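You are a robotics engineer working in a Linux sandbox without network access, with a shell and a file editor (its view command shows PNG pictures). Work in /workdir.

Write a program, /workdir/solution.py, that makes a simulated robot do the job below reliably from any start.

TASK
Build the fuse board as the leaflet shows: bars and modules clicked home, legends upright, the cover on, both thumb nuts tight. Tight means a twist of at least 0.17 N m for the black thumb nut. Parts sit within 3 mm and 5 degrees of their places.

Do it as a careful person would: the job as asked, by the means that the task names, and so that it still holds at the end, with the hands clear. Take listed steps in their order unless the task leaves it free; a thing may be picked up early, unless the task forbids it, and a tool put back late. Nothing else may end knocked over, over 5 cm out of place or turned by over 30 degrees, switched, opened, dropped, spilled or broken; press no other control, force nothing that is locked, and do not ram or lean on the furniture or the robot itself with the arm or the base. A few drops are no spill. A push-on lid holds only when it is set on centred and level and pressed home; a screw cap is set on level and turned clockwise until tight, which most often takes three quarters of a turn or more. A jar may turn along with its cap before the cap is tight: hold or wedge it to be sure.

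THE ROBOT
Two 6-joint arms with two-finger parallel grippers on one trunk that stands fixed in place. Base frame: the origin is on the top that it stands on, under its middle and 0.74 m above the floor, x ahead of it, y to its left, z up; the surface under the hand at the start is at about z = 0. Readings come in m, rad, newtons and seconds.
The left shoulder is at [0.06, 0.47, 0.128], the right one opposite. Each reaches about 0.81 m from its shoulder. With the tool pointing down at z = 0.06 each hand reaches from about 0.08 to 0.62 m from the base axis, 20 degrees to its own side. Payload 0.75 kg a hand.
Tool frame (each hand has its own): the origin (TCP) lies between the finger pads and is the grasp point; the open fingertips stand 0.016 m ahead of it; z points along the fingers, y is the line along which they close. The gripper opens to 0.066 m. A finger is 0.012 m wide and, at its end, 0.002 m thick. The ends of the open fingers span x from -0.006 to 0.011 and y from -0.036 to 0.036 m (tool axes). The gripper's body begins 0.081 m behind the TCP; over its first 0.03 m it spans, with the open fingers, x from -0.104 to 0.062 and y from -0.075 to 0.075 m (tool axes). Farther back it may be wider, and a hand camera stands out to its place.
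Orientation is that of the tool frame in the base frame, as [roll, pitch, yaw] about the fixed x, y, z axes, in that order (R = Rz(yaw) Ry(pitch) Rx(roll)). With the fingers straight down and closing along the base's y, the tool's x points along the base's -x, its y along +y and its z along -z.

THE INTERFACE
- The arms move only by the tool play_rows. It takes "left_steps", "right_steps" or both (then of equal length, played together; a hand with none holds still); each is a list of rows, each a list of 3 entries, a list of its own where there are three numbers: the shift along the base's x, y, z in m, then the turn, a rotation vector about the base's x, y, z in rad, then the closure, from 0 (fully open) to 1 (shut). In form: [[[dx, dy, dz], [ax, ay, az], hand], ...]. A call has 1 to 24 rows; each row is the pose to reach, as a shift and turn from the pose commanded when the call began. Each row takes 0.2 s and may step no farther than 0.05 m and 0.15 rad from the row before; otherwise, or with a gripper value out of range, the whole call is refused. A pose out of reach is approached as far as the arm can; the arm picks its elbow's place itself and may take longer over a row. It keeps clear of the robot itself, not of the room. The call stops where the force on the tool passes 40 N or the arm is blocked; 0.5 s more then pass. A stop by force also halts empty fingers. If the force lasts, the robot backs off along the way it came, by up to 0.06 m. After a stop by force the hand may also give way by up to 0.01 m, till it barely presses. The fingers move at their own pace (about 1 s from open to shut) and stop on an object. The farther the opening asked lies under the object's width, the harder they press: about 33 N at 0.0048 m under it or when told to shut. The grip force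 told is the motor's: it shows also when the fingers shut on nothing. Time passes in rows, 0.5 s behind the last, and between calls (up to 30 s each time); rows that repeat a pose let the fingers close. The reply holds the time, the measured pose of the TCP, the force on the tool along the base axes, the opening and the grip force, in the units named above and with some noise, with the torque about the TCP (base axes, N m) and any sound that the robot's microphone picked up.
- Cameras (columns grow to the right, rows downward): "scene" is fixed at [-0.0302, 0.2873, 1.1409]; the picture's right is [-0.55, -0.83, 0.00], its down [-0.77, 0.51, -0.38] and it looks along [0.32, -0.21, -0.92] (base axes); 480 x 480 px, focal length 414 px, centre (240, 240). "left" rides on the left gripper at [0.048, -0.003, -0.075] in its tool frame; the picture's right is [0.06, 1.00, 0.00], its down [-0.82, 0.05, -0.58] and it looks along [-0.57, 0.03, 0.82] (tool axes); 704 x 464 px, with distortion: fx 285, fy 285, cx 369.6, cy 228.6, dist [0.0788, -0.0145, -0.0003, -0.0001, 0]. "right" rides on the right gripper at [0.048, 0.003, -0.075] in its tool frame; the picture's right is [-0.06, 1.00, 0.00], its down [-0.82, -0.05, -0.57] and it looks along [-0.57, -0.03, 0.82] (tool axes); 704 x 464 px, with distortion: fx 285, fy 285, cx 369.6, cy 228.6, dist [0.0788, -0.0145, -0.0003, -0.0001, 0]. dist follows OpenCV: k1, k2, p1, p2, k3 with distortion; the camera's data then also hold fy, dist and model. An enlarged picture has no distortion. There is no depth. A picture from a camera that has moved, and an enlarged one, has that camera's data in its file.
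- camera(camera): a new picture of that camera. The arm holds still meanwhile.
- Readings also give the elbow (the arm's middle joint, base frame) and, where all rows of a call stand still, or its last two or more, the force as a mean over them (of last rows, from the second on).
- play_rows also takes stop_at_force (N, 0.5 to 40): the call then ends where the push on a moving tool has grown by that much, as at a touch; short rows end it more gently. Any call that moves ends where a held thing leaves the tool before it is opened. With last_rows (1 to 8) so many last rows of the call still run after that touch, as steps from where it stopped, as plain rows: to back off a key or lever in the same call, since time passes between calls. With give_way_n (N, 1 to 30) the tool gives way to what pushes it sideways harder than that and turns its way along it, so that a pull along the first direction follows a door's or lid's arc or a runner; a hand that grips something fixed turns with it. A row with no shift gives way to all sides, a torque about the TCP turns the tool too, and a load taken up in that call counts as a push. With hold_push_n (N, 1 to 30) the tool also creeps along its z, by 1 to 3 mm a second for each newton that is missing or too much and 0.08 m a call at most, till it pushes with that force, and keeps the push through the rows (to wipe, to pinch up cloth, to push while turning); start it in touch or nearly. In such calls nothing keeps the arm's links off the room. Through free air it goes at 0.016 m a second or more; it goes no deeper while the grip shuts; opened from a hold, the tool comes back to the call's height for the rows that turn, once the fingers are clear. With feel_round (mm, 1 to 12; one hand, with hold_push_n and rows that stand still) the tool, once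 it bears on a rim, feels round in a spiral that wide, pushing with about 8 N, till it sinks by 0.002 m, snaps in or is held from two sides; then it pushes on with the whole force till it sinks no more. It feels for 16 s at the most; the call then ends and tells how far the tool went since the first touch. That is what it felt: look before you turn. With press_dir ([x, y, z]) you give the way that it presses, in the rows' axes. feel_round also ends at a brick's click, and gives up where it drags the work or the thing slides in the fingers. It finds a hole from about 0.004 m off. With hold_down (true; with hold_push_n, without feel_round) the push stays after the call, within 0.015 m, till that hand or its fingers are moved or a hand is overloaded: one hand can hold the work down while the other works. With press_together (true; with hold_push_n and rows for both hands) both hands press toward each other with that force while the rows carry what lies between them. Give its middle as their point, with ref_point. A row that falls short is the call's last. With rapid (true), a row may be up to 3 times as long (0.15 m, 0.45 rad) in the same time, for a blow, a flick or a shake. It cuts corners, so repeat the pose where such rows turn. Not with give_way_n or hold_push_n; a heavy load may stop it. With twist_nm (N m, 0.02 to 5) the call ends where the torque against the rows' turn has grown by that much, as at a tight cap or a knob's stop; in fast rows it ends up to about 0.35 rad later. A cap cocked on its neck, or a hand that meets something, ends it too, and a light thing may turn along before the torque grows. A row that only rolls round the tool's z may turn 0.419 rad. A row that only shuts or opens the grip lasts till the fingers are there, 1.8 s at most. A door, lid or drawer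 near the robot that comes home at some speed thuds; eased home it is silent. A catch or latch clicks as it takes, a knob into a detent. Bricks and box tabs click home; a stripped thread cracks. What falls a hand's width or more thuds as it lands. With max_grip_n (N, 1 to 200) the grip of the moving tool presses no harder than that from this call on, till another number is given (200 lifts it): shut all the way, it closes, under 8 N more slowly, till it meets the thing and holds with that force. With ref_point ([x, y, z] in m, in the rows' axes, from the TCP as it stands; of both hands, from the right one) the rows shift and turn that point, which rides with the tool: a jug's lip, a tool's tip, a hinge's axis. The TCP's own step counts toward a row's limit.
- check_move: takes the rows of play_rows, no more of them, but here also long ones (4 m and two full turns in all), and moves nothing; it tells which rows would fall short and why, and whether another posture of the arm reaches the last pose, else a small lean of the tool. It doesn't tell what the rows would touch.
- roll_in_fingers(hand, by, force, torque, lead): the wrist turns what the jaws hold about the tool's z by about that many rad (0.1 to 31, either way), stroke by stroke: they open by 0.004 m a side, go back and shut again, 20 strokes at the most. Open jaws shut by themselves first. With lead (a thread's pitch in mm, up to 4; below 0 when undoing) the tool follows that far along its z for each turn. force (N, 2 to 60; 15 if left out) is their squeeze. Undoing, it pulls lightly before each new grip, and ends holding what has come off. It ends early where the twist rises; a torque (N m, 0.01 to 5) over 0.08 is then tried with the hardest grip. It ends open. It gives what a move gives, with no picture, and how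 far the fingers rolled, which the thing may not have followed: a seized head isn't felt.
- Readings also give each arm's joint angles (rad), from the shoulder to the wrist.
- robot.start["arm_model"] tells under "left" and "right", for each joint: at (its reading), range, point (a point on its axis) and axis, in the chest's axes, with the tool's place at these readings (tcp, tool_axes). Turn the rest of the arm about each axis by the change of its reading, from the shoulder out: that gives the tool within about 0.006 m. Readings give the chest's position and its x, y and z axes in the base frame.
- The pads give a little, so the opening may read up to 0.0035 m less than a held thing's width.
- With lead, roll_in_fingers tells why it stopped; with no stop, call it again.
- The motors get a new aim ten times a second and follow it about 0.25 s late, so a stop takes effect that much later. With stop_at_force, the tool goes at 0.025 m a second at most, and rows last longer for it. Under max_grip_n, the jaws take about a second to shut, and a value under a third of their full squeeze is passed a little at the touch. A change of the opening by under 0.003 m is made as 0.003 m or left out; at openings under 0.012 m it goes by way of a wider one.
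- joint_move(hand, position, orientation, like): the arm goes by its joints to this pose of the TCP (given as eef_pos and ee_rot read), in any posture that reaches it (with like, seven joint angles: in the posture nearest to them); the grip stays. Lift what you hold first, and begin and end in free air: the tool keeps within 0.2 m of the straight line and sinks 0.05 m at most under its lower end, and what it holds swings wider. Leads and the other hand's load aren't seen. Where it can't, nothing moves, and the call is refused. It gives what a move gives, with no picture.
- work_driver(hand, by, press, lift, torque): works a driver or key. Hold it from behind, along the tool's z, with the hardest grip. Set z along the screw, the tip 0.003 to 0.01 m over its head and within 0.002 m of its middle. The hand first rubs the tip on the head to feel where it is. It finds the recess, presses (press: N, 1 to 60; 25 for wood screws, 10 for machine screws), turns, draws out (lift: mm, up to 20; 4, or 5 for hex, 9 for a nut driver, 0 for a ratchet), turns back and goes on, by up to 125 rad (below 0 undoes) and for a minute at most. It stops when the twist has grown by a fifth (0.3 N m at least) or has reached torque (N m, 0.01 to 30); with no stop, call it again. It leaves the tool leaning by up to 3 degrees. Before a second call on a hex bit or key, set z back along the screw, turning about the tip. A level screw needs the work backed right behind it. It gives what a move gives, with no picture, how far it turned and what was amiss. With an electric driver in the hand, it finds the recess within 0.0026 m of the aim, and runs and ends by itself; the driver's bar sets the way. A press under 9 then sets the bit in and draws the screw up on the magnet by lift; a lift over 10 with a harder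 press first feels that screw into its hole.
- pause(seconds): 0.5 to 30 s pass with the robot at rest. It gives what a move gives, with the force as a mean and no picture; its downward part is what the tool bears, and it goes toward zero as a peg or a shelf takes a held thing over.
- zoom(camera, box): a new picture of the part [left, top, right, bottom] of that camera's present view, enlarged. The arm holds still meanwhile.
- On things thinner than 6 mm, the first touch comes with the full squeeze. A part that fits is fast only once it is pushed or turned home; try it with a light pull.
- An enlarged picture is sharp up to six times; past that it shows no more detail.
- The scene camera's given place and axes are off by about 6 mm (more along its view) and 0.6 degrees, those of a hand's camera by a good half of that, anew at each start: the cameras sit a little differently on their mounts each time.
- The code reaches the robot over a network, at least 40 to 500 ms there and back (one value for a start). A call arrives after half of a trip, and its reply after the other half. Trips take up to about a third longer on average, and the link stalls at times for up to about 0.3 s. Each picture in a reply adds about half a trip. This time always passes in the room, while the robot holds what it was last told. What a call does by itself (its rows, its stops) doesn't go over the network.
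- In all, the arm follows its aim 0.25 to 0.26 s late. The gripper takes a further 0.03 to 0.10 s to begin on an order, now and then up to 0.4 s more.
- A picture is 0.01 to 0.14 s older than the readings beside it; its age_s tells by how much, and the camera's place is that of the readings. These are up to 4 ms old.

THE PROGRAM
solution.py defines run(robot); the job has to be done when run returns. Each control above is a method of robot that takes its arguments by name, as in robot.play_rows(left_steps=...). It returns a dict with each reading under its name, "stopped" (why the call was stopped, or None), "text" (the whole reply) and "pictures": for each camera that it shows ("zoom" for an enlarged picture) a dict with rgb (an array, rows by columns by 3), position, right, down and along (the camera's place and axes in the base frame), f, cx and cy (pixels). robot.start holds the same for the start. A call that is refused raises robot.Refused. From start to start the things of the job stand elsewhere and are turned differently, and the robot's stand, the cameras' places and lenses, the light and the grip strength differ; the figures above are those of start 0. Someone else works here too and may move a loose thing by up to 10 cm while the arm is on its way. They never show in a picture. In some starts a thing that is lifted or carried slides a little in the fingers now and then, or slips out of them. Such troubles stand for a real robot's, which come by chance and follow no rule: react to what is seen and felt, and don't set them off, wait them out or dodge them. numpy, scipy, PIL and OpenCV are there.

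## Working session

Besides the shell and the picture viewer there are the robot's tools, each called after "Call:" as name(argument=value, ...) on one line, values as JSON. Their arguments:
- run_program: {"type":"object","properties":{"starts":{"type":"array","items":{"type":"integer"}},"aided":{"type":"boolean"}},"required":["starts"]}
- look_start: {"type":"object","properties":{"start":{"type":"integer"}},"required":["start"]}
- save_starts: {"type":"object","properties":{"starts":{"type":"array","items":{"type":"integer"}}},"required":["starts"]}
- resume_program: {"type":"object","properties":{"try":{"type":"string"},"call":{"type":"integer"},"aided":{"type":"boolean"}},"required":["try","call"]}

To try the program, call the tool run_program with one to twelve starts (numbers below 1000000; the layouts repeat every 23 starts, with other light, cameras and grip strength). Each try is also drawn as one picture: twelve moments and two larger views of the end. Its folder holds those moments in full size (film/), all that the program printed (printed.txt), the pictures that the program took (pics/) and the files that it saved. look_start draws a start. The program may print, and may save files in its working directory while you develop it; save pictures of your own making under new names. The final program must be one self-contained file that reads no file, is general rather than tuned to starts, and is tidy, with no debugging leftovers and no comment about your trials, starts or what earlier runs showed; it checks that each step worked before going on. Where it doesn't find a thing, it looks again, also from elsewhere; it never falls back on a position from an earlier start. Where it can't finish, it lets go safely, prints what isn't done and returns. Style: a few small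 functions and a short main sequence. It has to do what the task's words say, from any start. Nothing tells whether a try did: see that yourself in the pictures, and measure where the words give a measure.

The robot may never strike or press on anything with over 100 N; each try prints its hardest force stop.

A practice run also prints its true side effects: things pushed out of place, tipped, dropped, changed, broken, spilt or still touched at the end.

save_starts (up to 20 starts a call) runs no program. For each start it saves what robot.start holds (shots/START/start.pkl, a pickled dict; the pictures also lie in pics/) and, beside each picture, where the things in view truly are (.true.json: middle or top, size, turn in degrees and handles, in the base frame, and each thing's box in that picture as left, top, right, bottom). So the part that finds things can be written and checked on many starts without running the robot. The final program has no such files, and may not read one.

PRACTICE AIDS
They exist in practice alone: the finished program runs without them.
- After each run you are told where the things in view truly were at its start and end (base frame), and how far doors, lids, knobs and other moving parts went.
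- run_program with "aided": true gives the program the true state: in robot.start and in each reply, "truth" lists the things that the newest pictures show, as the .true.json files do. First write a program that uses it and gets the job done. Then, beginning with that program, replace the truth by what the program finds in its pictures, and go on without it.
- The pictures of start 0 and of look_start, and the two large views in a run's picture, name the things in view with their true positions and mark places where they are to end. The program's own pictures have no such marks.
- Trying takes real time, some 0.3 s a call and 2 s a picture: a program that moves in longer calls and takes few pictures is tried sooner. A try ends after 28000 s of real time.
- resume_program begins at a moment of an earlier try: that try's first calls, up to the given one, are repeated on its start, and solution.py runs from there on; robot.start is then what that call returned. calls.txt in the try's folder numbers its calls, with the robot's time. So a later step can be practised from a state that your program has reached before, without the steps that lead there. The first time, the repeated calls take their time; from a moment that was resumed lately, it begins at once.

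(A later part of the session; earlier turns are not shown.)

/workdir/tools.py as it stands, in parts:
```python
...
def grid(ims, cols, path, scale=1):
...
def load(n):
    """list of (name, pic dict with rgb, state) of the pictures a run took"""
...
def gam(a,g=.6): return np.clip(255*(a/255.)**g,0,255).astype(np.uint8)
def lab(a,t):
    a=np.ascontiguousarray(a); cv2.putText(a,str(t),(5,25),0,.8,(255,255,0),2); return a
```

```bash
cd /workdir; cat models0.py; cat dev1.py dev2.py t7.py; cat exp.py
```

```text
from vis0 import *
def prism(axis,poly,a,b):
    P=np.array([[t,*p] for t in(a,b) for p in poly],float)
    return P[:,{0:[0,1,2],1:[1,0,2],2:[1,2,0]}[axis]]
def m(v,x=1,y=1): return np.asarray(v,float)*[x,y,1]
PAR=dict(
 H=30,t=3,fl=3,bx=135,by=95,s1=30,s2=90,sw=13,sz=9,
 kx=59,ky=62,ka=41,kb=10,kh=5,kia=38.5,kib=7.5,
 ry=3,rw=17.5,ri=12.5,rz=14,rx=121,rd=8,e0=110,e1=118,ew=17,eh=11,ec=3,
 cy=-52,c0=81,c1=94,c2=91,cw=7,ci=3.5,ch=10,px=114,py=-72,pr=5,pz=70,tr=3,tz=84,
 jx=145,jy=105,jl=35,jw=9,jh=10,
 mx0=-455,mx1=455,my0=-115,my1=215,mb=5,
 f0=6,f1=6,ft=2,fm0=23,fm1=18,fmt=24,fz=16,fo=0,fs=0,
 vx=135,vy=95,vz=35,vwy=3,vwa=109,vwb=23,voa=112,vob=26,vh=47,vr=4,
 ma=8.9,Ma=17.9,mb_=41,mf=17.7,mz0=4,mz1=50,mz2=68,mn=22.5,mna=8.6,Mna=17.6,ml0=-15,ml1=-7,mla=6,Mla=15,
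 ga=17,gb=6,gh=25,gc=12.5,gg=1.8,gz=4,
 ba=38,bb=7,bh=15,bc=1.2,bsa=35,bsb=4,bsh=23,
 ua=90,uy0=-12.5,uy1=-6.5,uh=24,ut=18,ut0=81,uw=3,uz=12,uy2=12.5,
 nr=12,nh=14,ni=3)
class NS:
    def __init__(s,d): s.__dict__.update(d)
def box(p):
    o=[(block(-p.bx,p.bx,-p.by,p.by,0,p.fl),'w'),(block(-p.bx,p.bx,-p.by,-p.by+p.t,p.fl,p.H),'w'),(block(-p.bx,p.bx,p.by-p.t,p.by,p.fl,p.sz),'w'),
       (block(-p.s1+p.sw,p.s1-p.sw,p.by-p.t,p.by,p.sz,p.H),'w'),
       (block(-p.rx,p.rx,p.ry-p.ri,p.ry+p.ri,p.fl,p.rd),'s')]
    for s in(1,-1):
        o+=[(m(block(p.bx-p.t,p.bx,-p.by+p.t,p.by-p.t,p.fl,p.H),s),'w'),(m(block(p.s1+p.sw,p.s2-p.sw,p.by-p.t,p.by,p.sz,p.H),s),'w'),(m(block(p.s2+p.sw,p.bx,p.by-p.t,p.by,p.sz,p.H),s),'w'),
            (m(block(-p.rx,p.rx,p.ri,p.rw,p.rz-1,p.rz),1,s)+[0,p.ry,0],'r'),
            (m(prism(1,[(p.e0,p.rz),(p.e1,p.rz),(p.e1,p.rz+p.eh),(p.e0+p.ec,p.rz+p.eh),(p.e0,p.rz+p.eh-p.ec)],p.ry-p.ew,p.ry+p.ew),s),'k'),
            (m(block(p.c2,p.c1,p.cy-p.cw,p.cy+p.cw,p.fl,p.fl+p.ch),s),'k'),
            (disc(s*p.px,p.py,p.pr,p.fl,p.pz),'p'),(disc(s*p.px,p.py,p.tr,p.pz,p.tz),'s')]
        for u in(1,-1):
            o+=[(m(block(p.c0,p.c2,p.ci,p.cw,p.fl,p.fl+p.ch),s,u)+[0,p.cy,0],'k'),
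                (m(prism(0,[(p.kib,p.fl),(p.kb,p.fl),(p.kb,p.fl+p.kh),(p.kib,p.fl+p.kh-2)],-p.ka,p.ka),1,u)+[s*p.kx,p.ky,0],'g'),
                (m(prism(1,[(p.kia,p.fl),(p.ka,p.fl),(p.ka,p.fl+p.kh),(p.kia,p.fl+p.kh-2)],-p.kb,p.kb),u)+[s*p.kx,p.ky,0],'g'),
                (m(block(p.jx-p.jl,p.jx,p.jy-p.jw,p.jy,0,p.jh),s,u),'j'),(m(block(p.jx-p.jw,p.jx,p.jy-p.jl,p.jy-p.jw,0,p.jh),s,u),'j')]
    return o
def mat(p): return [(block(p.mx0,p.mx1,p.my0,p.my1,-9,-.5),'j'),(block(p.mx0+p.mb,p.mx1-p.mb,p.my0+p.mb,p.my1-p.mb,-.5,0),'m')]
def finger(p,w=66):
    def sec(a,b,z,t,o=0): return [[x,y,z] for x in(-a,b) for y in(o,t)]
    f=np.array(sec(p.f0,p.f1,p.fz,p.ft+p.fo,p.fo)+sec(p.fm0,p.fm1,-14,p.fmt,p.fs))
    return [(m(f+[0,w/2,0],1,s),'f') for s in(1,-1)]
def fingermask(w=66):
    f=np.array([[x,y,z] for a,b,z,t in((7.5,7.5,17.5,3.5),(25,20,-40,26)) for x in(-a,b) for y in(-1.5,t)])
    return Shape([(m(g+[0,w/2,0],1,s),'f') for s in(1,-1) for g in(f,block(-28,28,-1.5,27,-80,-40))])
def cover(p):
    o=[]
    for s in(1,-1):
        o+=[(m(block(p.vwa,p.vx,-p.vy,p.vy,0,p.vz),s),'w'),(block(-p.vwa,p.vwa,p.vwy+s*p.vwb,s*p.vy,0,p.vz),'w'),
            (m(block(p.vwa,p.voa,p.vwy-p.vob,p.vwy+p.vob,p.vz,p.vh),s),'w'),(block(-p.vwa,p.vwa,p.vwy+s*p.vwb,p.vwy+s*p.vob,p.vz,p.vh),'w'),
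            (disc(s*p.px,p.py,p.vr,p.vz,p.vz+.05),'k')]
    return o
def module(p,wide=False,lever=True):
    a,n,l=(p.Ma,p.Mna,p.Mla) if wide else (p.ma,p.mna,p.mla)
    o=[(block(-a,a,-p.mb_,p.mb_,p.mz0,p.mz1),'w'),(block(-a,a,p.mf,p.mb_,0,p.mz0),'w'),(block(-a,a,-p.mb_,-p.mf,0,p.mz0),'w'),(block(-n,n,-p.mn,p.mn,p.mz1,p.mz2),'c')]
    return o+[(block(-l,l,p.ml0,p.ml1,p.mz2,76),'k')]*lever
def grommet(p): return [(block(-p.ga,p.ga,p.gg,p.gb,0,p.gh),'k'),(block(-p.ga,p.ga,-p.gb,-p.gg,0,p.gh),'k'),(block(-p.gc,p.gc,-p.gg,p.gg,p.gz,p.gh),'k')]
def bar(p): return [(np.vstack([block(-p.ba,p.ba,-p.bb,p.bb,p.bc,p.bh),block(-p.ba+p.bc,p.ba-p.bc,-p.bb+p.bc,p.bb-p.bc,0,p.bc)]),'c'),(block(-p.bsa,p.bsa,-p.bsb,p.bsb,p.bh,p.bsh),'y')]
def busbar(p): return [(block(-p.ua,p.ua,p.uy0,p.uy1,0,p.uh),'o')]+[(block(-p.ut0+i*p.ut-p.uw,-p.ut0+i*p.ut+p.uw,p.uy1,p.uy2,p.uz,p.uz+1.5),'u') for i in range(10)]
def nut(p): return [(disc(0,0,p.nr,0,p.nh),'k'),(disc(0,0,p.ni,p.nh,p.nh+.05),'h')]
KIND=dict(box=box,mat=mat,finger=finger,cover=cover,module=module,wide=lambda p:module(p,True),blank=lambda p:module(p,False,False),grommet=grommet,bar=bar,busbar=busbar,nut=nut)
for _w in (52.8,39.6,26.4,13.2): KIND['finger%d'%_w]=lambda p,w=_w:finger(p,w)
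def shapes(par,step=3): return {k:Shape(f(NS(par)),step if k!='mat' else 10) for k,f in KIND.items()}
def dparams(par,kind,sh,free):
    E=sh.E; k,a,b,t=E[:,12].astype(int),E[:,13].astype(int),E[:,14].astype(int),E[:,15:16]
    base=[np.asarray(v,float) for v,c in KIND[kind](NS(par))]; off=np.cumsum([0]+[len(v) for v in base])[k]; V0=np.vstack(base); out={}
    for j,name in enumerate(free):
        q=dict(par); q[name]+=1; dV=(np.vstack([v for v,c in KIND[kind](NS(q))])-V0)*MM
        if np.abs(dV).max()>0: out[j]=dV[off+a]*(1-t)+dV[off+b]*t
    return out
def bundle(par,stations,objs,free,reaches,camprior=(.01,.05),pprior=1.0):
    """stations: list of (views, [object index], mask) ; objs: list of [kind,T,free?]; reach in mm-ish px scaled by zoom"""
    for reach in reaches:
        S=shapes(par); DP={k:dparams(par,k,S[k],free) for k in set(o[0] for o in objs)}
        nc,no,npar=len(stations)*6,len(objs)*6,len(free); rows=[]
        for si,(views,use,mask) in enumerate(stations):
            for v in views:
                for oi in use:
                    kind,T=objs[oi][:2]; sh=S[kind]
                    i=visible(v,sh,T,[(S[objs[j][0]],objs[j][1]) for j in use if j!=oi]+([(mask[0],v.T@mask[1])] if mask else []))
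                    if len(i)<3: continue
                    C,uv,n,L=trace(v,sh,T,i); rr=reach*(v.f/285)**.7; off,w=match(v,uv,n,L,rr); w=w*np.minimum(L/6,1)
                    g=np.c_[n,-(n*C[:,:2]).sum(1)/C[:,2]]*v.f/C[:,2:]; go=g@(inv(v.T)@T)[:3,:3]
                    J=np.c_[-g,-np.cross(C,g),go,np.cross(sh.P[i],go)]; cols=list(range(si*6,si*6+6))+list(range(nc+oi*6,nc+oi*6+6))
                    for j,d in DP[kind].items(): J=np.c_[J,(d[i]*go).sum(1)]; cols.append(nc+no+j)
                    rows.append((J,np.array(cols),off,w,rr))
        d=np.zeros(nc+no+npar)
        pr=np.r_[np.tile([camprior[0]]*3+[camprior[1]]*3,len(stations)),np.concatenate([o[2] for o in objs]),[pprior]*npar]**-2.
        for _ in range(4):
            A=np.diag(pr); b=np.zeros(len(d)); ss=sw=0
            for J,c,off,w,rr in rows:
                r=off-J@d[c]; W=w/(1+(r/(rr*.25))**2)**2; A[np.ix_(c,c)]+=J.T@(J*W[:,None]); b[c]+=J.T@(W*off); ss+=(W*r*r).sum(); sw+=W.sum()
            d=np.linalg.solve(A,b)
        for si,(views,use,mask) in enumerate(stations):
            for v in views: v.T=v.T@pose(d[si*6:si*6+3],rot(d[si*6+3:si*6+6]))
        for oi,o in enumerate(objs): o[1]=o[1]@pose(d[nc+oi*6:nc+oi*6+3],rot(d[nc+oi*6+3:nc+oi*6+6]))
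        for j,name in enumerate(free): par[name]+=d[nc+no+j]
        print('reach',reach,'rms %.3f weight %.0f'%(np.sqrt(ss/sw),sw))
    sd=np.sqrt(np.diag(np.linalg.inv(A)))[nc+no:]
    print(' '.join('%s=%.2f(%.2f)'%(n,par[n],s) for n,s in zip(free,sd)))
FIX=[1e-7]*6; FREE=[.005]*3+[.05]*3; FLAT=[.005,.005,1e-7,1e-7,1e-7,.05]
def tool(st,h): return pose(st[h+'_eef_pos'],Rot.from_euler('xyz',st[h+'_ee_rot']).as_matrix())
def edge_maps(v):
    sc=v.f/285; im=cv2.GaussianBlur(v.img,(0,0),sc*.8)
    gx,gy=cv2.Sobel(im,-1,1,0)/8*sc,cv2.Sobel(im,-1,0,1)/8*sc
    maps=[]
    for a in np.arange(8)*np.pi/8:
        p=np.linalg.norm(gx*np.cos(a)+gy*np.sin(a),axis=2); q=np.linalg.norm(-gx*np.sin(a)+gy*np.cos(a),axis=2)
        e=np.maximum(p-1.5*q,0)*v.ok; e=e/(e+.04)
        maps.append(cv2.GaussianBlur(e,(0,0),1.5*sc)-cv2.GaussianBlur(e,(0,0),8*sc))
    return np.array(maps)
def slide(v,sh,T,D):
    C,uv,n,L=trace(v,sh,T,visible(v,sh,T)); maps=edge_maps(v); o=np.round(np.arctan2(n[:,1],n[:,0])/np.pi*8).astype(int)%8
    u=np.round(v.px(C[None]+(D@v.T[:3,:3])[:,None])).astype(int); H,W=v.ok.shape
    S=maps[o,u[...,1].clip(0,H-1),u[...,0].clip(0,W-1)]@np.minimum(L,12)
    return D[S.argmax()]
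def silhouette_only(sh):
    sh.smooth[:]=True; return sh
_shapes=shapes
def shapes(par,step=3):
    S=_shapes(par,step)
    for k in S:
        if k.startswith('finger'):
            S[k]=Shape(KIND[k](NS(par)),1); S[k].smooth[:]=True
    return S
from tools import *; from models0 import *
def mount(par,s,h):
    S=shapes(par); g=np.arange(-10,10.1,.7)*MM; G=np.array([[x,y,z] for x in g for y in g for z in g[::2]])
    v=View(s['pictures'][h]); v.T=inv(tool(s,h))@v.T; v.ok[270:]=0; v.ok[:,:190]=0; v.ok[:,550:]=0
    v.T[:3,3]-=slide(v,S['finger'],np.eye(4),G); T=v.T.copy(); return T
def stations(run,st,par):
    D=load(run); M={h:mount(par,start(st),h) for h in('left','right')}; out=[]
    for d in D:
        if d['cam']=='scene': continue
        v=View(d); v.id=(run,d['id']); v.state=d['state']; v.hand=d['cam']; v.M=M[d['cam']]
        v.T=tool(d['state'],d['cam'])@v.M; v.T0=v.T.copy(); v.w=d['state'][d['cam']+'_grip_width']*1000
        if d['kind']=='zoom': out[-1].append(v)
        else: out.append([v])
    for vs in out:
        F=fingermask(vs[0].w)
        for v in vs:
            for V in F.verts:
                C=app(inv(v.M),V); cv2.fillConvexPoly(v.ok,cv2.convexHull(v.px(C).clip(-3000,3000).astype(np.int32)),0) if C[:,2].min()>.003 else None
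            if v is vs[0]:
                c=v.px(app(inv(v.M),np.array([[20,-v.w/2,-40],[20,v.w/2,-40]])*MM)); y=int(c[:,1].min())-25
                v.ok[y:,:max(0,int(c[0,0])+30)]=0; v.ok[y:,int(c[1,0])-30:]=0
    return out
def allstations(par,camfile):
    A=stations(4,13,par)+stations(5,20,par)+stations(7,13,par); C={c[0][0]:c[0][1] for c in camfile}
    out=[]
    for vs in A:
        if vs[0].id in C:
            for v in vs: v.T=C[vs[0].id].copy()
            out.append(vs)
    return out
from tools import *
for f in ('a_head','b_shape','d_vision'): exec(compile(open(f'/workdir/src/{f}.py').read(),f,'exec'))
from models0 import block,disc,prism,m,NS,tool,yawpose,FIX,FREE,FLAT
import models0, dev1
CN=dict(w='white',s='steel',r='steel',k='black',p='white',g='green',j='wood',m='mat',f='black',c='blue',y='brass',o='orange',u='copper',h='hole')
def boxp(p):
    o=[(block(-p.bx,p.bx,-p.by,p.by,0,p.fl),'w'),(block(-p.bx,p.bx,-p.by,-p.by+p.t,p.fl,p.H),'w'),(block(-p.bx,p.bx,p.by-p.t,p.by,p.fl,p.sz),'w'),
       (block(-p.s1+p.sw,p.s1-p.sw,p.by-p.t,p.by,p.sz,p.H),'w'),(block(-p.rx,p.rx,-p.ri,p.ri,p.fl,p.rd),'s')]
    for s in(1,-1):
        o+=[(m(block(p.bx-p.t,p.bx,-p.by+p.t,p.by-p.t,p.fl,p.H),s),'w'),(m(block(p.s1+p.sw,p.s2-p.sw,p.by-p.t,p.by,p.sz,p.H),s),'w'),(m(block(p.s2+p.sw,p.bx,p.by-p.t,p.by,p.sz,p.H),s),'w'),
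            (m(block(-p.rx,p.rx,p.ri,p.rw,p.rz-1,p.rz),1,s),'r'),
            (m(prism(1,[(p.e0,p.rz),(p.e1,p.rz),(p.e1,p.rz+p.eh),(p.e0+p.ec,p.rz+p.eh),(p.e0,p.rz+p.eh-p.ed)],-p.ew,p.ew),s),'k'),
            (m(prism(1,[(p.c2,p.fl),(p.c1,p.fl),(p.c1,p.fl+p.ch),(p.c2+p.cc,p.fl+p.ch),(p.c2,p.fl+p.ch-p.cd)],p.cy-p.cw,p.cy+p.cw),s),'k'),
            (disc(s*p.px,p.py,p.pr,p.fl,p.pz),'p'),(disc(s*p.px,p.py,p.tr,p.pz,p.tz),'s')]
        col='g' if s>0 else 'c'
        for u in(1,-1):
            o+=[(m(prism(0,[(p.ci,p.fl),(p.cw,p.fl),(p.cw,p.fl+p.ch),(p.ci+p.cc,p.fl+p.ch),(p.ci,p.fl+p.ch-p.cd)],p.c0,p.c2),s,u)+[0,p.cy,0],'k'),
                (m(prism(0,[(p.kib,p.fl),(p.kb,p.fl),(p.kb,p.fl+p.kh),(p.kib+p.kc,p.fl+p.kh),(p.kib,p.fl+p.kh-p.kd)],-p.ka,p.ka),1,u)+[s*p.kx,p.ky,0],col),
                (m(prism(1,[(p.kia,p.fl),(p.ka,p.fl),(p.ka,p.fl+p.kh),(p.kia+p.kc,p.fl+p.kh),(p.kia,p.fl+p.kh-p.kd)],-p.kb,p.kb),u)+[s*p.kx,p.ky,0],col),
                (m(block(p.jx-p.jl,p.jx,p.jy-p.jw,p.jy,0,p.jh),s,u),'j'),(m(block(p.jx-p.jw,p.jx,p.jy-p.jl,p.jy-p.jw,0,p.jh),s,u),'j')]
    return o
KIND=dict(models0.KIND); KIND['box']=boxp; KIND['table']=lambda p:[(block(-700,700,-400,500,-30,-9),'j')]
def recol(f,c): return lambda p:[(v,c if k=='c' else k) for v,k in f(p)]
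for c in('red','white'): KIND[c]=recol(KIND['wide'],c)
for c in('black','purple','yellow','blue','green'): KIND[c]=recol(KIND['module'],c)
KIND['grey']=recol(KIND['blank'],'grey'); KIND['greenbar']=recol(KIND['bar'],'green')
_c={}
def shp(par,k):
    P=KIND[k](NS(par)); key=(k,np.vstack([v for v,c in P]).tobytes())
    if key not in _c: _c[key]=Shape([(v,CN.get(c,c)) for v,c in P],{'mat':10,'table':500}.get(k,3))
    return _c[key]
def conv(vs):
    for v in vs:
        v.__class__=View; v.centre=v.c; v.free=v.ok; v.free[:2]=v.free[-2:]=v.free[:,:2]=v.free[:,-2:]=0; v.image=cv2.GaussianBlur(v.rgb.astype(np.float32),(0,0),.7)+14; del v.img,v.lin
    return vs
def draw(v,things,others=[],scale=1,g=.7,crop=None):
    a=cv2.resize(gam(v.rgb,g),None,fx=scale,fy=scale,interpolation=cv2.INTER_CUBIC)
    P,uv,n,L,c,*_=outline(v,things,others,9999); t=np.c_[n[:,1],-n[:,0]]*L[:,None]*.25
    for p,q in zip(uv-t,uv+t): cv2.line(a,tuple(np.int32(((p+.5)*scale-.5)*16)),tuple(np.int32(((q+.5)*scale-.5)*16)),(255,0,255),1,cv2.LINE_AA,4)
    if crop is not None: a=a[max(0,int(crop[1]*scale)):int(crop[3]*scale),max(0,int(crop[0]*scale)):int(crop[2]*scale)]
    return np.ascontiguousarray(a)
def dparams(par,kind,sh,free):
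    E=sh.edges; k,a,b,t=E[:,12].astype(int),E[:,13].astype(int),E[:,14].astype(int),E[:,15:16]
    base=[np.asarray(v,float) for v,c in KIND[kind](NS(par))]; off=np.cumsum([0]+[len(v) for v in base])[k]; V0=np.vstack(base); out={}
    for j,name in enumerate(free):
        q=dict(par); q[name]+=1; dV=(np.vstack([v for v,c in KIND[kind](NS(q))])-V0)*MM
        if np.abs(dV).max()>0: out[j]=dV[off+a]*(1-t)+dV[off+b]*t
    return out
def bundle(par,stations,objs,free,blurs,camprior=(.005,.02),pprior=.5):
    for blur in blurs:
        S={o[0]:shp(par,o[0]) for o in objs}; DP={k:dparams(par,k,S[k],free) for k in S}
        nc,no,npar=len(stations)*6,len(objs)*6,len(free); rows=[]
        for si,(views,use) in enumerate(stations):
            for v in views:
                for oi in use:
                    kind,T=objs[oi][:2]; sh=S[kind]
                    if kind=='table': continue
                    P,uv,n,L,con,LL,i=outline(v,[(sh,T)],[(S[objs[j][0]],objs[j][1]) for j in use if j!=oi],1500)
                    if len(i)<3: continue
                    bl=blur*(v.f/285)**.6; pk,of,tr=edge_peaks(v,uv,n,L,con,int(3*bl+2))
                    s=pk*np.exp(-.5*(of/bl)**2); j=s.argmax(1); r=np.arange(len(j)); off=of[r,j]; s=s[r,j]; w=s/(s+.3)*tr*np.minimum(LL,20)/20
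                    C=apply(inv(v.T),P); g=np.c_[n,-(n*C[:,:2]).sum(1)/C[:,2]]*v.f/C[:,2:]; go=g@(inv(v.T)@T)[:3,:3]
                    J=np.c_[-g,-np.cross(C,g),go,np.cross(sh.edges[i,:3],go)]; cols=list(range(si*6,si*6+6))+list(range(nc+oi*6,nc+oi*6+6))
                    for j,d in DP[kind].items(): J=np.c_[J,(d[i]*go).sum(1)]; cols.append(nc+no+j)
                    rows.append((J,np.array(cols),off,w,bl))
        d=np.zeros(nc+no+npar)
        pr=np.r_[np.tile([camprior[0]]*3+[camprior[1]]*3,len(stations)),np.concatenate([o[2] for o in objs]),[pprior]*npar]**-2.
        for _ in range(4):
            A=np.diag(pr); b=np.zeros(len(d)); ss=sw=0
            for J,c,off,w,bl in rows:
                r=off-J@d[c]; W=w/(1+(r/bl)**2)**2*4; A[np.ix_(c,c)]+=J.T@(J*W[:,None]); b[c]+=J.T@(W*off); ss+=(W*r*r).sum(); sw+=W.sum()
            d=np.linalg.solve(A,b)
        for si,(views,use) in enumerate(stations):
            for v in views: v.T=v.T@pose(d[si*6:si*6+3],rot(d[si*6+3:si*6+6]))
        for oi,o in enumerate(objs): o[1]=o[1]@pose(d[nc+oi*6:nc+oi*6+3],rot(d[nc+oi*6+3:nc+oi*6+6]))
        for j,name in enumerate(free): par[name]+=d[nc+no+j]
    print('rms %.3f weight %.0f'%(np.sqrt(ss/sw),sw))
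    sd=np.sqrt(np.diag(np.linalg.inv(A)))[nc+no:]
    print(' '.join('%s=%.2f%s'%(n,par[n],'(%.2f)'%s if s>.1 else '') for n,s in zip(free,sd)))
from dev2 import *; import time
par,cf=pickle.load(open('boxcams2.pkl','rb')); par.update(ec=3,ed=4,cc=1.5,cd=2,kc=2,kd=2,tz=75,tr=3,pr=5,rd=7,px=113,py=-73)
B=yawpose([.305,.045,.009],-90); K=[conv(vs) for vs in dev1.allstations(par,cf)]
def relocate(show=False):
  for vs in K:
    v=vs[0]; old=v.T.copy(); t0=time.time()
    for u in vs: u.T=u.T0.copy()
    F=tool(v.state,v.hand)
    F2,cov,sh=place_camera(vs[:1],[(shp(par,'box'),B)],[(shp(par,'mat'),B),(shp(par,'table'),B)],F,spread(7,3))
    for u in vs: u.T=v.T
    if show: print(v.id,'%.2f'%sh,np.round(gap(old,v.T)/np.repeat([MM,DEG],3),1),np.round(np.sqrt(np.diag(cov))/np.repeat([MM,DEG],3),2),'%.2fs'%(time.time()-t0))
free='H t s1 s2 sw sz kx ky ka kb kh kia kib kc kd rw ri rz rx e0 e1 ew eh ec ed cy c0 c1 c2 cw ci ch cc cd px py pr pz tr tz jx jy jl jw jh by fl rd'.split()
objs=[['box',B,FIX],['table',B,FIX]]
relocate()
bundle(par,[(vs,[0,1]) for vs in K],objs,free,[1.5,1.5,1,1,.7,.7],pprior=.3)
relocate(True)
bundle(par,[(vs,[0,1]) for vs in K],objs,free,[1.5,1,1,.7,.7,.5,.5],pprior=.3)
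pickle.dump((par,[[ (v.id,v.T) for v in vs] for vs in K]),open('boxcams3.pkl','wb'))
Z_=[vs[1] for vs in K if len(vs)>1]
grid([lab(draw(v,[(shp(par,'box'),B)]),v.id) for v in Z_ if v.id in((5,77),(7,60),(7,74),(7,85),(7,93),(7,117))],3,'v/a.png',.9)
def run(robot):
    x=X(robot); t0=time.time()
    try:
        jgo(x,'left',[.3,.2,.25],DOWN)
        jgo(x,'left',[.3,.15,.22],DOWN)
        view(x,'right',[.3,.15,.27],90,72,.3,.3)
        for yaw in (-45,-90,-135,-180):
            jgo(x,'left',[.3,.15,.22],Rz(yaw)@DOWN)
            r=x.cam('right'); zoom_at(x,'right',r['pictures']['right'],[.3,.15,.27],.3)
            if yaw in(-90,-180): zoom_at(x,'right',r['pictures']['right'],[.3,.15,.24],.14)
        jgo(x,'right',[.3,-.25,.25],DOWN)
        jgo(x,'left',[.3,.36,.12],Rz(-90)@DOWN)
        jgo(x,'left',[.28,.36,.10],Rz(-0)@DOWN)
        for g in (0,.2,.4,.6,.8,1):
            x.call('play_rows',left_steps=[[[0,0,0],[0,0,0],g]]*2)
            r=x.cam('left'); print(g,x.r['left_grip_width'],x.r['left_grasp_force'],r.keys()); x.zoom('left',[250,110,490,268])
        jgo(x,'left',[.28,.3,.2],DOWN,g=0)
        # leaflet and nut
        view(x,'left',[.53,-.04,.06],-30,45,.28,.16)
        view(x,'left',[.475,.17,.015],-40,25,.19,.07)
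        view(x,'left',[.475,.17,.015],-70,50,.22,.07)
        # box details
        for pt,yaw,tilt,d,sz in (([.39,.105,.02],-20,30,.22,.16),([.39,.105,.02],-100,45,.24,.16),([.39,.105,.02],-150,20,.22,.14),([.37,.105,.02],-90,-10,.2,.14),
               ([.25,.14,.04],-20,35,.24,.16),([.25,.14,.04],-90,45,.26,.16),([.25,.14,.02],-150,15,.24,.12),([.25,.135,.02],-60,-10,.2,.08),
               ([.305,.15,.02],0,30,.22,.12),([.305,.15,.02],-140,20,.22,.12),([.305,.15,.02],60,5,.22,.12)):
            view(x,'left',pt,yaw,tilt,d,sz)
        jgo(x,'left',[.3,.45,.25],DOWN)
        for pt,yaw,tilt,d,sz in (([.39,-.015,.02],30,30,.24,.16),([.39,-.015,.02],110,35,.26,.16),([.25,-.05,.04],20,30,.26,.16),([.25,-.05,.02],120,15,.26,.14),([.305,-.06,.02],0,25,.24,.12),
               ([.17,-.3,.01],0,10,.24,.16),([.17,-.3,.01],90,30,.24,.16),([.17,-.3,.01],170,10,.24,.16),([.40,-.413,.02],90,20,.3,.26),([.40,-.413,.02],-20,30,.3,.26),([.40,-.413,.02],-90,20,.3,.26)):
            view(x,'right',pt,yaw,tilt,d,sz)
    finally:
        x.save(); print(time.time()-t0)
```

```bash
cd /workdir; cat vis0.py; ls runs/005_start20/pics | wc -l; ls runs/007_start13/pics | wc -l; ls shots/0 shots/0/pics; cat shots/0/pics/*scene*.true.json | head -c 2500
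```

```text
import numpy as np, cv2
from scipy.spatial import ConvexHull
from scipy.spatial.transform import Rotation as Rot
from scipy.ndimage import gaussian_filter1d
MM=1e-3
def pose(p=(0,0,0),R=None):
    T=np.eye(4); T[:3,3]=p
    if R is not None: T[:3,:3]=R
    return T
def inv(T): return pose(-T[:3,:3].T@T[:3,3],T[:3,:3].T)
def app(T,P): return P@T[:3,:3].T+T[:3,3]
def rot(v): return cv2.Rodrigues(np.asarray(v,float))[0]
def rvec(R): return Rot.from_matrix(R[:3,:3]).as_rotvec()
def nudge(T,d): return pose(T[:3,3]+d[:3],rot(d[3:])@T[:3,:3])
def block(x0,x1,y0,y1,z0,z1): return np.array([[x,y,z] for x in(x0,x1) for y in(y0,y1) for z in(z0,z1)],float)
def disc(x,y,r,z0,z1,n=20):
    a=np.arange(n)*2*np.pi/n
    return np.array([[x+r*np.cos(t),y+r*np.sin(t),z] for z in(z0,z1) for t in a])
class Shape:
    def __init__(s,pieces,step=4,topo=None):
        s.verts=[np.asarray(v,float)*MM for v,c in pieces]; s.colours=[c for v,c in pieces]
        planes=[];s.first=[];E=[]
        for k,v in enumerate(s.verts):
            h=ConvexHull(v); eq=h.equations
            s.first.append(sum(map(len,planes))); planes.append(eq[np.unique(np.round(eq,5)+0.0,axis=0,return_index=True)[1]])
            for i,(tri,nb) in enumerate(zip(h.simplices,h.neighbors)):
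                for m,j in enumerate(nb):
                    if j>i and eq[i,:3]@eq[j,:3]<.9999:
                        a,b=np.delete(tri,m); L=np.linalg.norm(v[b]-v[a]); n=max(1,int(round(L/step/MM)))
                        for t in (np.arange(n)+.5)/n:
                            E.append([*(v[a]+(v[b]-v[a])*t),*(v[b]-v[a])/L,*eq[i,:3],*eq[j,:3],k,a,b,t,L/n])
        s.planes=np.vstack(planes); E=np.array(E)
        P,n1,n2,k=E[:,:3],E[:,6:9],E[:,9:12],E[:,12].astype(int)
        a=s.inside(P+(n1*.15-n2*.05)*MM); b=s.inside(P+(n2*.15-n1*.05)*MM)
        col=np.array(s.colours+['']); c=s.inside(P+(n1+n2)*.1*MM)
        flush=((a>=0)!=(b>=0))&(c<0)&(col[np.maximum(a,b)]==col[k])
        E=E[~flush&~((a>=0)&(b>=0))]
        s.E=E; s.P,s.t,s.n1,s.n2,s.k=E[:,:3],E[:,3:6],E[:,6:9],E[:,9:12],E[:,12].astype(int); s.len=E[:,16]
        s.smooth=(s.n1*s.n2).sum(1)>.9
    def inside(s,P):
        d=np.maximum.reduceat(P@s.planes[:,:3].T+s.planes[:,3],s.first,axis=1)
        return np.where(d.min(1)<0,d.argmin(1),-1)
    def cast(s,o,D):
        num=-(s.planes[:,:3]@o+s.planes[:,3]).astype(np.float32); den=(s.planes[:,:3]@D.T).astype(np.float32)
        den[den==0]=1e-12
        t=num[:,None]/den
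        t0=np.maximum.reduceat(np.where(den<0,t,0),s.first); t1=np.minimum.reduceat(np.where(den>0,t,np.inf),s.first)
        t0[t0>=t1]=np.inf
        return t0.min(0),t0.argmin(0)
class View:
    def __init__(s,pic):
        rgb=pic['rgb']; s.f,s.c=pic['f'],np.array([pic['cx'],pic['cy']])-.5
        if 'dist' in pic:
            K=np.array([[s.f,0,s.c[0]],[0,s.f,s.c[1]],[0,0,1]])
            m=cv2.initUndistortRectifyMap(K,np.array(pic['dist']),None,K,rgb.shape[1::-1],cv2.CV_32FC1)
            rgb=cv2.remap(rgb,*m,cv2.INTER_CUBIC,borderMode=cv2.BORDER_REPLICATE)
            s.ok=cv2.remap(np.ones(rgb.shape[:2],np.uint8),*m,cv2.INTER_NEAREST)
        else: s.ok=np.ones(rgb.shape[:2],np.uint8)
        s.rgb=rgb; s.lin=cv2.GaussianBlur(rgb.astype(np.float32),(0,0),.6); s.img=np.log(s.lin+20)
        U,_,Vt=np.linalg.svd(np.array([pic['right'],pic['down'],pic['along']]).T)
        s.T=pose(pic['position'],U@Vt); s.T0=s.T.copy()
    def px(s,C): return C[...,:2]/np.maximum(C[...,2:],1e-3)*s.f+s.c
    def project(s,P): return s.px(app(inv(s.T),P))
    def ray(s,uv): return np.c_[(np.atleast_2d(uv)-s.c)/s.f,np.ones(len(np.atleast_2d(uv)))]@s.T[:3,:3].T
    def onz(s,uv,z): D=s.ray(uv); return s.T[:3,3]+D*((z-s.T[2,3])/D[:,2:])
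    def usable(s,uv):
        H,W=s.ok.shape; u=np.round(uv).astype(int)
        return (u[:,0]>2)&(u[:,0]<W-3)&(u[:,1]>2)&(u[:,1]<H-3)&(s.ok[u[:,1].clip(0,H-1),u[:,0].clip(0,W-1)]>0)
def visible(v,sh,T,others=()):
    o=app(inv(T),v.T[:3,3]); D=sh.P-o
    f1,f2=(sh.n1*D).sum(1)<0,(sh.n2*D).sum(1)<0
    C=app(inv(v.T)@T,sh.P)
    i=np.flatnonzero(np.where(sh.smooth,f1!=f2,f1|f2)&(C[:,2]>.02)&v.usable(v.px(C)))
    for s2,T2 in ((sh,T),*others):
        if not len(i): break
        M=inv(T2)@T
        i=i[(1-s2.cast(app(M,o),D[i]@M[:3,:3].T)[0])*np.linalg.norm(D[i],axis=1)<.5*MM]
    return i
def trace(v,sh,T,i):
    M=inv(v.T)@T; C=app(M,sh.P[i]); uv=v.px(C); t=v.px(C+sh.t[i]@M[:3,:3].T*MM)-uv
    l=np.linalg.norm(t,axis=1,keepdims=True)+1e-9; t/=l
    return C,uv,np.c_[-t[:,1],t[:,0]],l[:,0]*sh.len[i]/MM
def profiles(v,uv,n,L,reach,h=.5):
    k=np.arange(-int(reach/h)-2,int(reach/h)+3)*h; t=np.c_[n[:,1],-n[:,0]]*np.minimum(L,12)[:,None]
    S=0
    for a in(-.33,0,.33):
        G=((uv+a*t)[:,None]+n[:,None]*k[:,None]).astype(np.float32)
        S=S+cv2.remap(v.lin,G[...,0],G[...,1],cv2.INTER_LINEAR,borderMode=cv2.BORDER_REPLICATE)/3
    g=np.linalg.norm(S[:,2:]-S[:,:-2],axis=2)/(2*h)
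    return k[1:-1],g/(S.mean((1,2))[:,None]+20)
def match(v,uv,n,L,reach):
    k,g=profiles(v,uv,n,L,reach); a,b,c=g[:,:-2],g[:,1:-1],g[:,2:]; k=k[1:-1]
    peak=(b>=a)&(b>c)
    st=b**2/(b**2+.06**2)
    w=np.where(peak,st*np.exp(-.5*(k/(.6*reach))**2),0); j=w.argmax(1); r=np.arange(len(j))
    a,b,c=a[r,j],b[r,j],c[r,j]
    off=k[j]+.25*np.clip((a-c)/np.minimum(a-2*b+c,-1e-6),-1,1)
    return off,np.where(w[r,j]>0,st[r,j],0)
def fit_cam(v,items,reaches=(12,8,6,4,3,2,2),occl=()):
    for it,reach in enumerate(reaches):
        if it in(0,3): idx=[visible(v,sh,T,[o for o in list(items)+list(occl) if o[0] is not sh or o[1] is not T]) for sh,T in items]
        C,uv,n,L=[np.concatenate(a) for a in zip(*[trace(v,sh,T,i) for (sh,T),i in zip(items,idx)])]
        off,w=match(v,uv,n,L,reach); w=w*np.minimum(L/6,1)
        g=np.c_[n,-(n*C[:,:2]).sum(1)/C[:,2]]*v.f/C[:,2:]
        J=-np.c_[g,np.cross(C,g)]; d=np.zeros(6)
        for _ in range(5):
            r=off-J@d; W=w/(1+(r/(reach*.25))**2)**2
            d=np.linalg.solve(J.T@(J*W[:,None])+np.diag([1e4]*3+[1e3]*3),J.T@(W*off))
        v.T=v.T@pose(d[:3],rot(d[3:]))
    r=off-J@d
    return (w*np.exp(-.5*(r/.7)**2)).sum()/max(np.minimum(L/6,1).sum(),1),np.sqrt((W*r*r).sum()/W.sum())
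def coarse(v,items,span=40,top=4):
    C,uv,n,L=[np.concatenate(a) for a in zip(*[trace(v,sh,T,visible(v,sh,T)) for sh,T in items])]
    sc=v.f/285; im=cv2.GaussianBlur(v.img,(0,0),sc*.8)
    gx,gy=cv2.Sobel(im,-1,1,0)/8*sc,cv2.Sobel(im,-1,0,1)/8*sc
    maps=[]
    for a in np.arange(8)*np.pi/8:
        p=np.linalg.norm(gx*np.cos(a)+gy*np.sin(a),axis=2); q=np.linalg.norm(-gx*np.sin(a)+gy*np.cos(a),axis=2)
        e=np.maximum(p-1.5*q,0)*v.ok; e=e/(e+.04)
        maps.append(cv2.GaussianBlur(e,(0,0),2*sc)-cv2.GaussianBlur(e,(0,0),8*sc))
    maps=np.array(maps); o=np.round(np.arctan2(n[:,1],n[:,0])/np.pi*8).astype(int)%8
    sel=slice(None,None,max(1,len(C)//300)); C=C[sel];o=o[sel];w=np.minimum(L,12)[sel]
    a=np.arange(-span,span+1,3)/285; cen=C.mean(0); cen/=np.linalg.norm(cen); e1=np.cross(cen,[0,1,0]);e1/=np.linalg.norm(e1); e2=np.cross(cen,e1)
    G=Rot.from_rotvec([e1*x+e2*y+cen*z for x in a for y in a for z in np.radians([-6,-4,-2,0,2,4,6])])
    u=np.round(v.px(np.einsum('gij,nj->gni',G.as_matrix().astype(np.float32),C.astype(np.float32)))).astype(int)
    H,W=v.ok.shape; ins=(u[...,0]>=0)&(u[...,0]<W)&(u[...,1]>=0)&(u[...,1]<H)
    S=(maps[o,u[...,1].clip(0,H-1),u[...,0].clip(0,W-1)]*ins)@w
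    out=[];rv=G.as_rotvec()
    for _ in range(top):
        j=S.argmax(); out.append(v.T@pose(R=G[j].as_matrix().T)); S[np.linalg.norm(rv-rv[j],axis=1)<.036]=-1e9
    return out
def draw(v,items,scale=2,g=.7,crop=None,occl=()):
    a=cv2.resize(np.clip(255*(v.rgb/255.)**g,0,255).astype(np.uint8),None,fx=scale,fy=scale,interpolation=cv2.INTER_CUBIC)
    for sh,T in items:
        C,uv,n,L=trace(v,sh,T,visible(v,sh,T,[o for o in list(items)+list(occl) if o[0] is not sh or o[1] is not T]))
        t=np.c_[n[:,1],-n[:,0]]*L[:,None]*.25
        for p,q in zip(uv-t,uv+t): cv2.line(a,tuple(np.int32(((p+.5)*scale-.5)*16)),tuple(np.int32(((q+.5)*scale-.5)*16)),(255,0,255),1,cv2.LINE_AA,4)
    if crop: a=a[int(crop[1]*scale):int(crop[3]*scale),int(crop[0]*scale):int(crop[2]*scale)]
    return np.ascontiguousarray(a)
def ortho(v,T,z,xr,yr,s=4,gridmm=10):
    X,Y=np.meshgrid(np.arange(xr[0],xr[1],1/s),np.arange(yr[1],yr[0],-1/s))
    uv=v.project(app(T,np.dstack([X,Y,X*0+z])*MM)).astype(np.float32)
    a=cv2.remap(np.clip(255*(v.rgb/255.)**.7,0,255).astype(np.uint8),uv[...,0],uv[...,1],cv2.INTER_CUBIC)
    for x in range(int(np.ceil(xr[0]/gridmm))*gridmm,int(xr[1]),gridmm):
        a[::6,int((x-xr[0])*s)]=(255,0,0)
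        if x%(2*gridmm)==0: cv2.putText(a,str(x),(int((x-xr[0])*s)+1,12),0,.4,(255,255,0),1)
    for y in range(int(np.ceil(yr[0]/gridmm+1e-9))*gridmm,int(yr[1]),gridmm):
        a[min(int((yr[1]-y)*s),len(a)-1),::6]=(255,0,0)
        if y%(2*gridmm)==0: cv2.putText(a,str(y),(1,int((yr[1]-y)*s)-1),0,.4,(255,255,0),1)
    return a
def yawpose(p,a): return pose(p,rot([0,0,np.radians(a)]))
128
154
shots/0:
pics
start.pkl

shots/0/pics:
000_left.json
000_left.png
000_left.true.json
000_right.json
000_right.png
000_right.true.json
000_scene.json
000_scene.png
000_scene.true.json
{"time_s": 0.0, "things": [{"name": "slide-in grommet", "centre": [0.5, 0.437, 0.021], "size": [0.034, 0.012, 0.025], "yaw": 35.0, "tilt": 0, "foot_top_z": [0.009, 0.034], "box": [83, 267, 98, 277]}, {"name": "slide-in grommet", "centre": [0.44, 0.441, 0.021], "size": [0.034, 0.012, 0.025], "yaw": -83.0, "tilt": 0, "foot_top_z": [0.009, 0.034], "box": [91, 283, 106, 296]}, {"name": "slide-in grommet", "centre": [0.532, 0.315, 0.011], "size": [0.034, 0.012, 0.025], "yaw": -137.0, "tilt": 99, "foot_top_z": [0.0, 0.022], "box": [117, 237, 132, 248]}, {"name": "slide-in grommet", "centre": [0.492, 0.184, 0.021], "size": [0.034, 0.012, 0.025], "yaw": 110.0, "tilt": 0, "foot_top_z": [0.009, 0.034], "box": [163, 222, 175, 236]}, {"name": "orange busbar", "centre": [0.483, -0.339, 0.021], "size": [0.18, 0.025, 0.024], "yaw": 110.0, "tilt": 0, "foot_top_z": [0.009, 0.033], "box": [293, 133, 323, 169]}, {"name": "fuse board cover", "centre": [0.297, 0.362, 0.033], "size": [0.27, 0.19, 0.047], "yaw": 78.0, "tilt": 0, "foot_top_z": [0.009, 0.056], "box": [89, 271, 207, 370]}, {"name": "blue neutral bar", "centre": [0.485, 0.074, 0.016], "size": [0.076, 0.014, 0.024], "yaw": 83.0, "tilt": 90, "foot_top_z": [0.009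, 0.023]}, {"name": "green earth bar", "centre": [0.48, -0.021, 0.021], "size": [0.076, 0.014, 0.024], "yaw": -90.0, "tilt": 0, "foot_top_z": [0.009, 0.033]}, {"name": "red main switch", "centre": [0.169, -0.129, 0.024], "size": [0.036, 0.082, 0.076], "yaw": -180.0, "tilt": 90, "foot_top_z": [0.0, 0.049], "box": [307, 240, 341, 274]}, {"name": "white trip switch", "centre": [0.37, -0.155, 0.047], "size": [0.036, 0.082, 0.076], "yaw": -90.0, "tilt": 0, "foot_top_z": [0.009, 0.085], "box": [274, 185, 301, 218]}, {"name": "black breaker", "centre": [0.37, -0.318, 0.047], "size": [0.018, 0.082, 0.076], "yaw": -90.0, "tilt": 0, "foot_top_z": [0.009, 0.085], "box": [318, 162, 342, 190]}, {"name": "purple breaker", "centre": [0.245, -0.22, 0.047], "size": [0.018, 0.082, 0.076], "yaw": -90.0, "tilt": 0, "foot_top_z": [0.009, 0.085], "box": [318, 207, 342, 237]}, {"name": "purple breaker", "centre": [0.37, -0.367, 0.047], "size": [0.018, 0.082, 0.076], "yaw": -90.0, "tilt": 0, "foot_top_z": [0.009, 0.085], "box": [331, 153, 354, 183]}, {"name": "yellow breaker", "centre": [0.245, -0.318, 0.047], "size": [0.018, 0.082, 0.076], "yaw": -90.0, "tilt": 0, "foot_top_z": [0.009, 0.085], "box": [343, 191, 369, 221]}, {"name": "blue breaker", "centre": [0.37, -0.269, 0.047], "si
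```

View /workdir/start0/pics/000_scene.png

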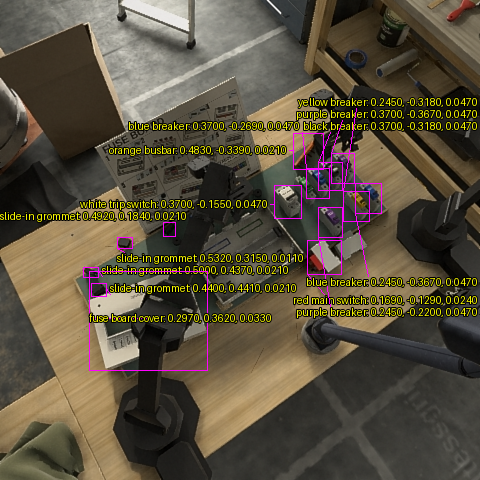

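```bash
cd /workdir; export OMP_NUM_THREADS=1; cat > t8.py <<'E'
from tools import *
import sys
D=load(5)
Z=[d for d in D if d['kind']=='zoom']
print([(d['id'],d['cam']) for d in Z])
grid([lab(gam(d['rgb'],.7),d['id']) for d in Z],6,'v/a.png',.4)
D=load(7)
Z=[d for d in D if d['kind']=='zoom']
print([(d['id'],d['cam']) for d in Z])
grid([lab(gam(d['rgb'],.7),d['id']) for d in Z],7,'v/b.png',.36)
E
python t8.py; python -c "
import pickle;print({k:round(v,2) for k,v in pickle.load(open('boxcams3.pkl','rb'))[0].items()})"
```

```text
[(6, 'left'), (9, 'left'), (13, 'left'), (18, 'left'), (22, 'left'), (27, 'left'), (31, 'left'), (34, 'left'), (38, 'left'), (42, 'left'), (73, 'left'), (77, 'left'), (81, 'left'), (93, 'right'), (97, 'right'), (100, 'right'), (105, 'right'), (108, 'right'), (112, 'right'), (115, 'right'), (120, 'right'), (123, 'right'), (127, 'right'), (132, 'right')]
[(6, 'right'), (9, 'right'), (12, 'right'), (13, 'right'), (17, 'right'), (20, 'right'), (21, 'right'), (29, 'left'), (32, 'left'), (35, 'left'), (39, 'left'), (42, 'left'), (45, 'left'), (50, 'left'), (53, 'left'), (57, 'left'), (60, 'left'), (64, 'left'), (67, 'left'), (71, 'left'), (74, 'left'), (78, 'left'), (81, 'left'), (85, 'left'), (88, 'left'), (93, 'left'), (98, 'left'), (103, 'right'), (107, 'right'), (110, 'right'), (114, 'right'), (117, 'right'), (121, 'right'), (124, 'right'), (128, 'right'), (131, 'right'), (135, 'right'), (138, 'right')]
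{'H': np.float64(29.16), 't': np.float64(2.96), 'fl': np.float64(3.34), 'bx': 135, 'by': np.float64(95.04), 's1': np.float64(29.94), 's2': np.float64(89.97), 'sw': np.float64(13.13), 'sz': np.float64(7.37), 'kx': np.float64(58.01), 'ky': np.float64(61.04), 'ka': np.float64(41.52), 'kb': np.float64(10.53), 'kh': np.float64(4.96), 'kia': np.float64(38.47), 'kib': np.float64(7.49), 'ry': np.float64(0.11), 'rw': np.float64(17.48), 'ri': np.float64(11.54), 'rz': np.float64(15.21), 'rx': np.float64(119.57), 'rd': np.float64(12.98), 'e0': np.float64(108.49), 'e1': np.float64(117.85), 'ew': np.float64(16.03), 'eh': np.float64(13.13), 'ec': np.float64(2.79), 'cy': np.float64(-52.06), 'c0': np.float64(80.05), 'c1': np.float64(94.56), 'c2': np.float64(90.64), 'cw': np.float64(6.61), 'ci': np.float64(3.58), 'ch': np.float64(12.0), 'px': np.float64(112.64), 'py': np.float64(-72.19), 'pr': np.float64(4.98), 'pz': np.float64(62.48), 'tr': np.float64(3.0), 'tz': np.float64(75.59), 'jx': np.float64(146.48), 'jy': np.float64(106.5), 'jl': np.float64(33.82), 'jw': np.float64(10.65), 'jh': np.float64(6.01), 'mx0': -455, 'mx1': 455, 'my0': -115, 'my1': 210, 'mb': 5, 'f0': 1, 'f1': 9.3, 'ft': np.float64(1.31), 'fm0': 9.7, 'fm1': 15, 'fmt': np.float64(15.42), 'fz': 16, 'fo': 0, 'fs': 2, 'vx': 135, 'vy': 95, 'vz': 35, 'vwy': 3, 'vwa': 109, 'vwb': 23, 'voa': 112, 'vob': 26, 'vh': 47, 'vr': 4, 'ma': 8.9, 'Ma': 17.9, 'mb_': 41, 'mf': 17.7, 'mz0': 4, 'mz1': 50, 'mz2': 68, 'mn': 22.5, 'mna': 8.6, 'Mna': 17.6, 'ml0': -15, 'ml1': -7, 'mla': 6, 'Mla': 15, 'ga': 17, 'gb': 6, 'gh': 25, 'gc': 12.5, 'gg': 1.8, 'gz': 4, 'ba': 38, 'bb': 7, 'bh': 15, 'bc': 1.2, 'bsa': 35, 'bsb': 4, 'bsh': 23, 'ua': 90, 'uy0': -12.5, 'uy1': -6.5, 'uh': 24, 'ut': 18, 'ut0': 81, 'uw': 3, 'uz': 12, 'uy2': 12.5, 'nr': 12, 'nh': 14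, 'ni': 3, 'ed': np.float64(1.79), 'cc': np.float64(1.49), 'cd': np.float64(1.52), 'kc': np.float64(1.49), 'kd': np.float64(1.55)}
```

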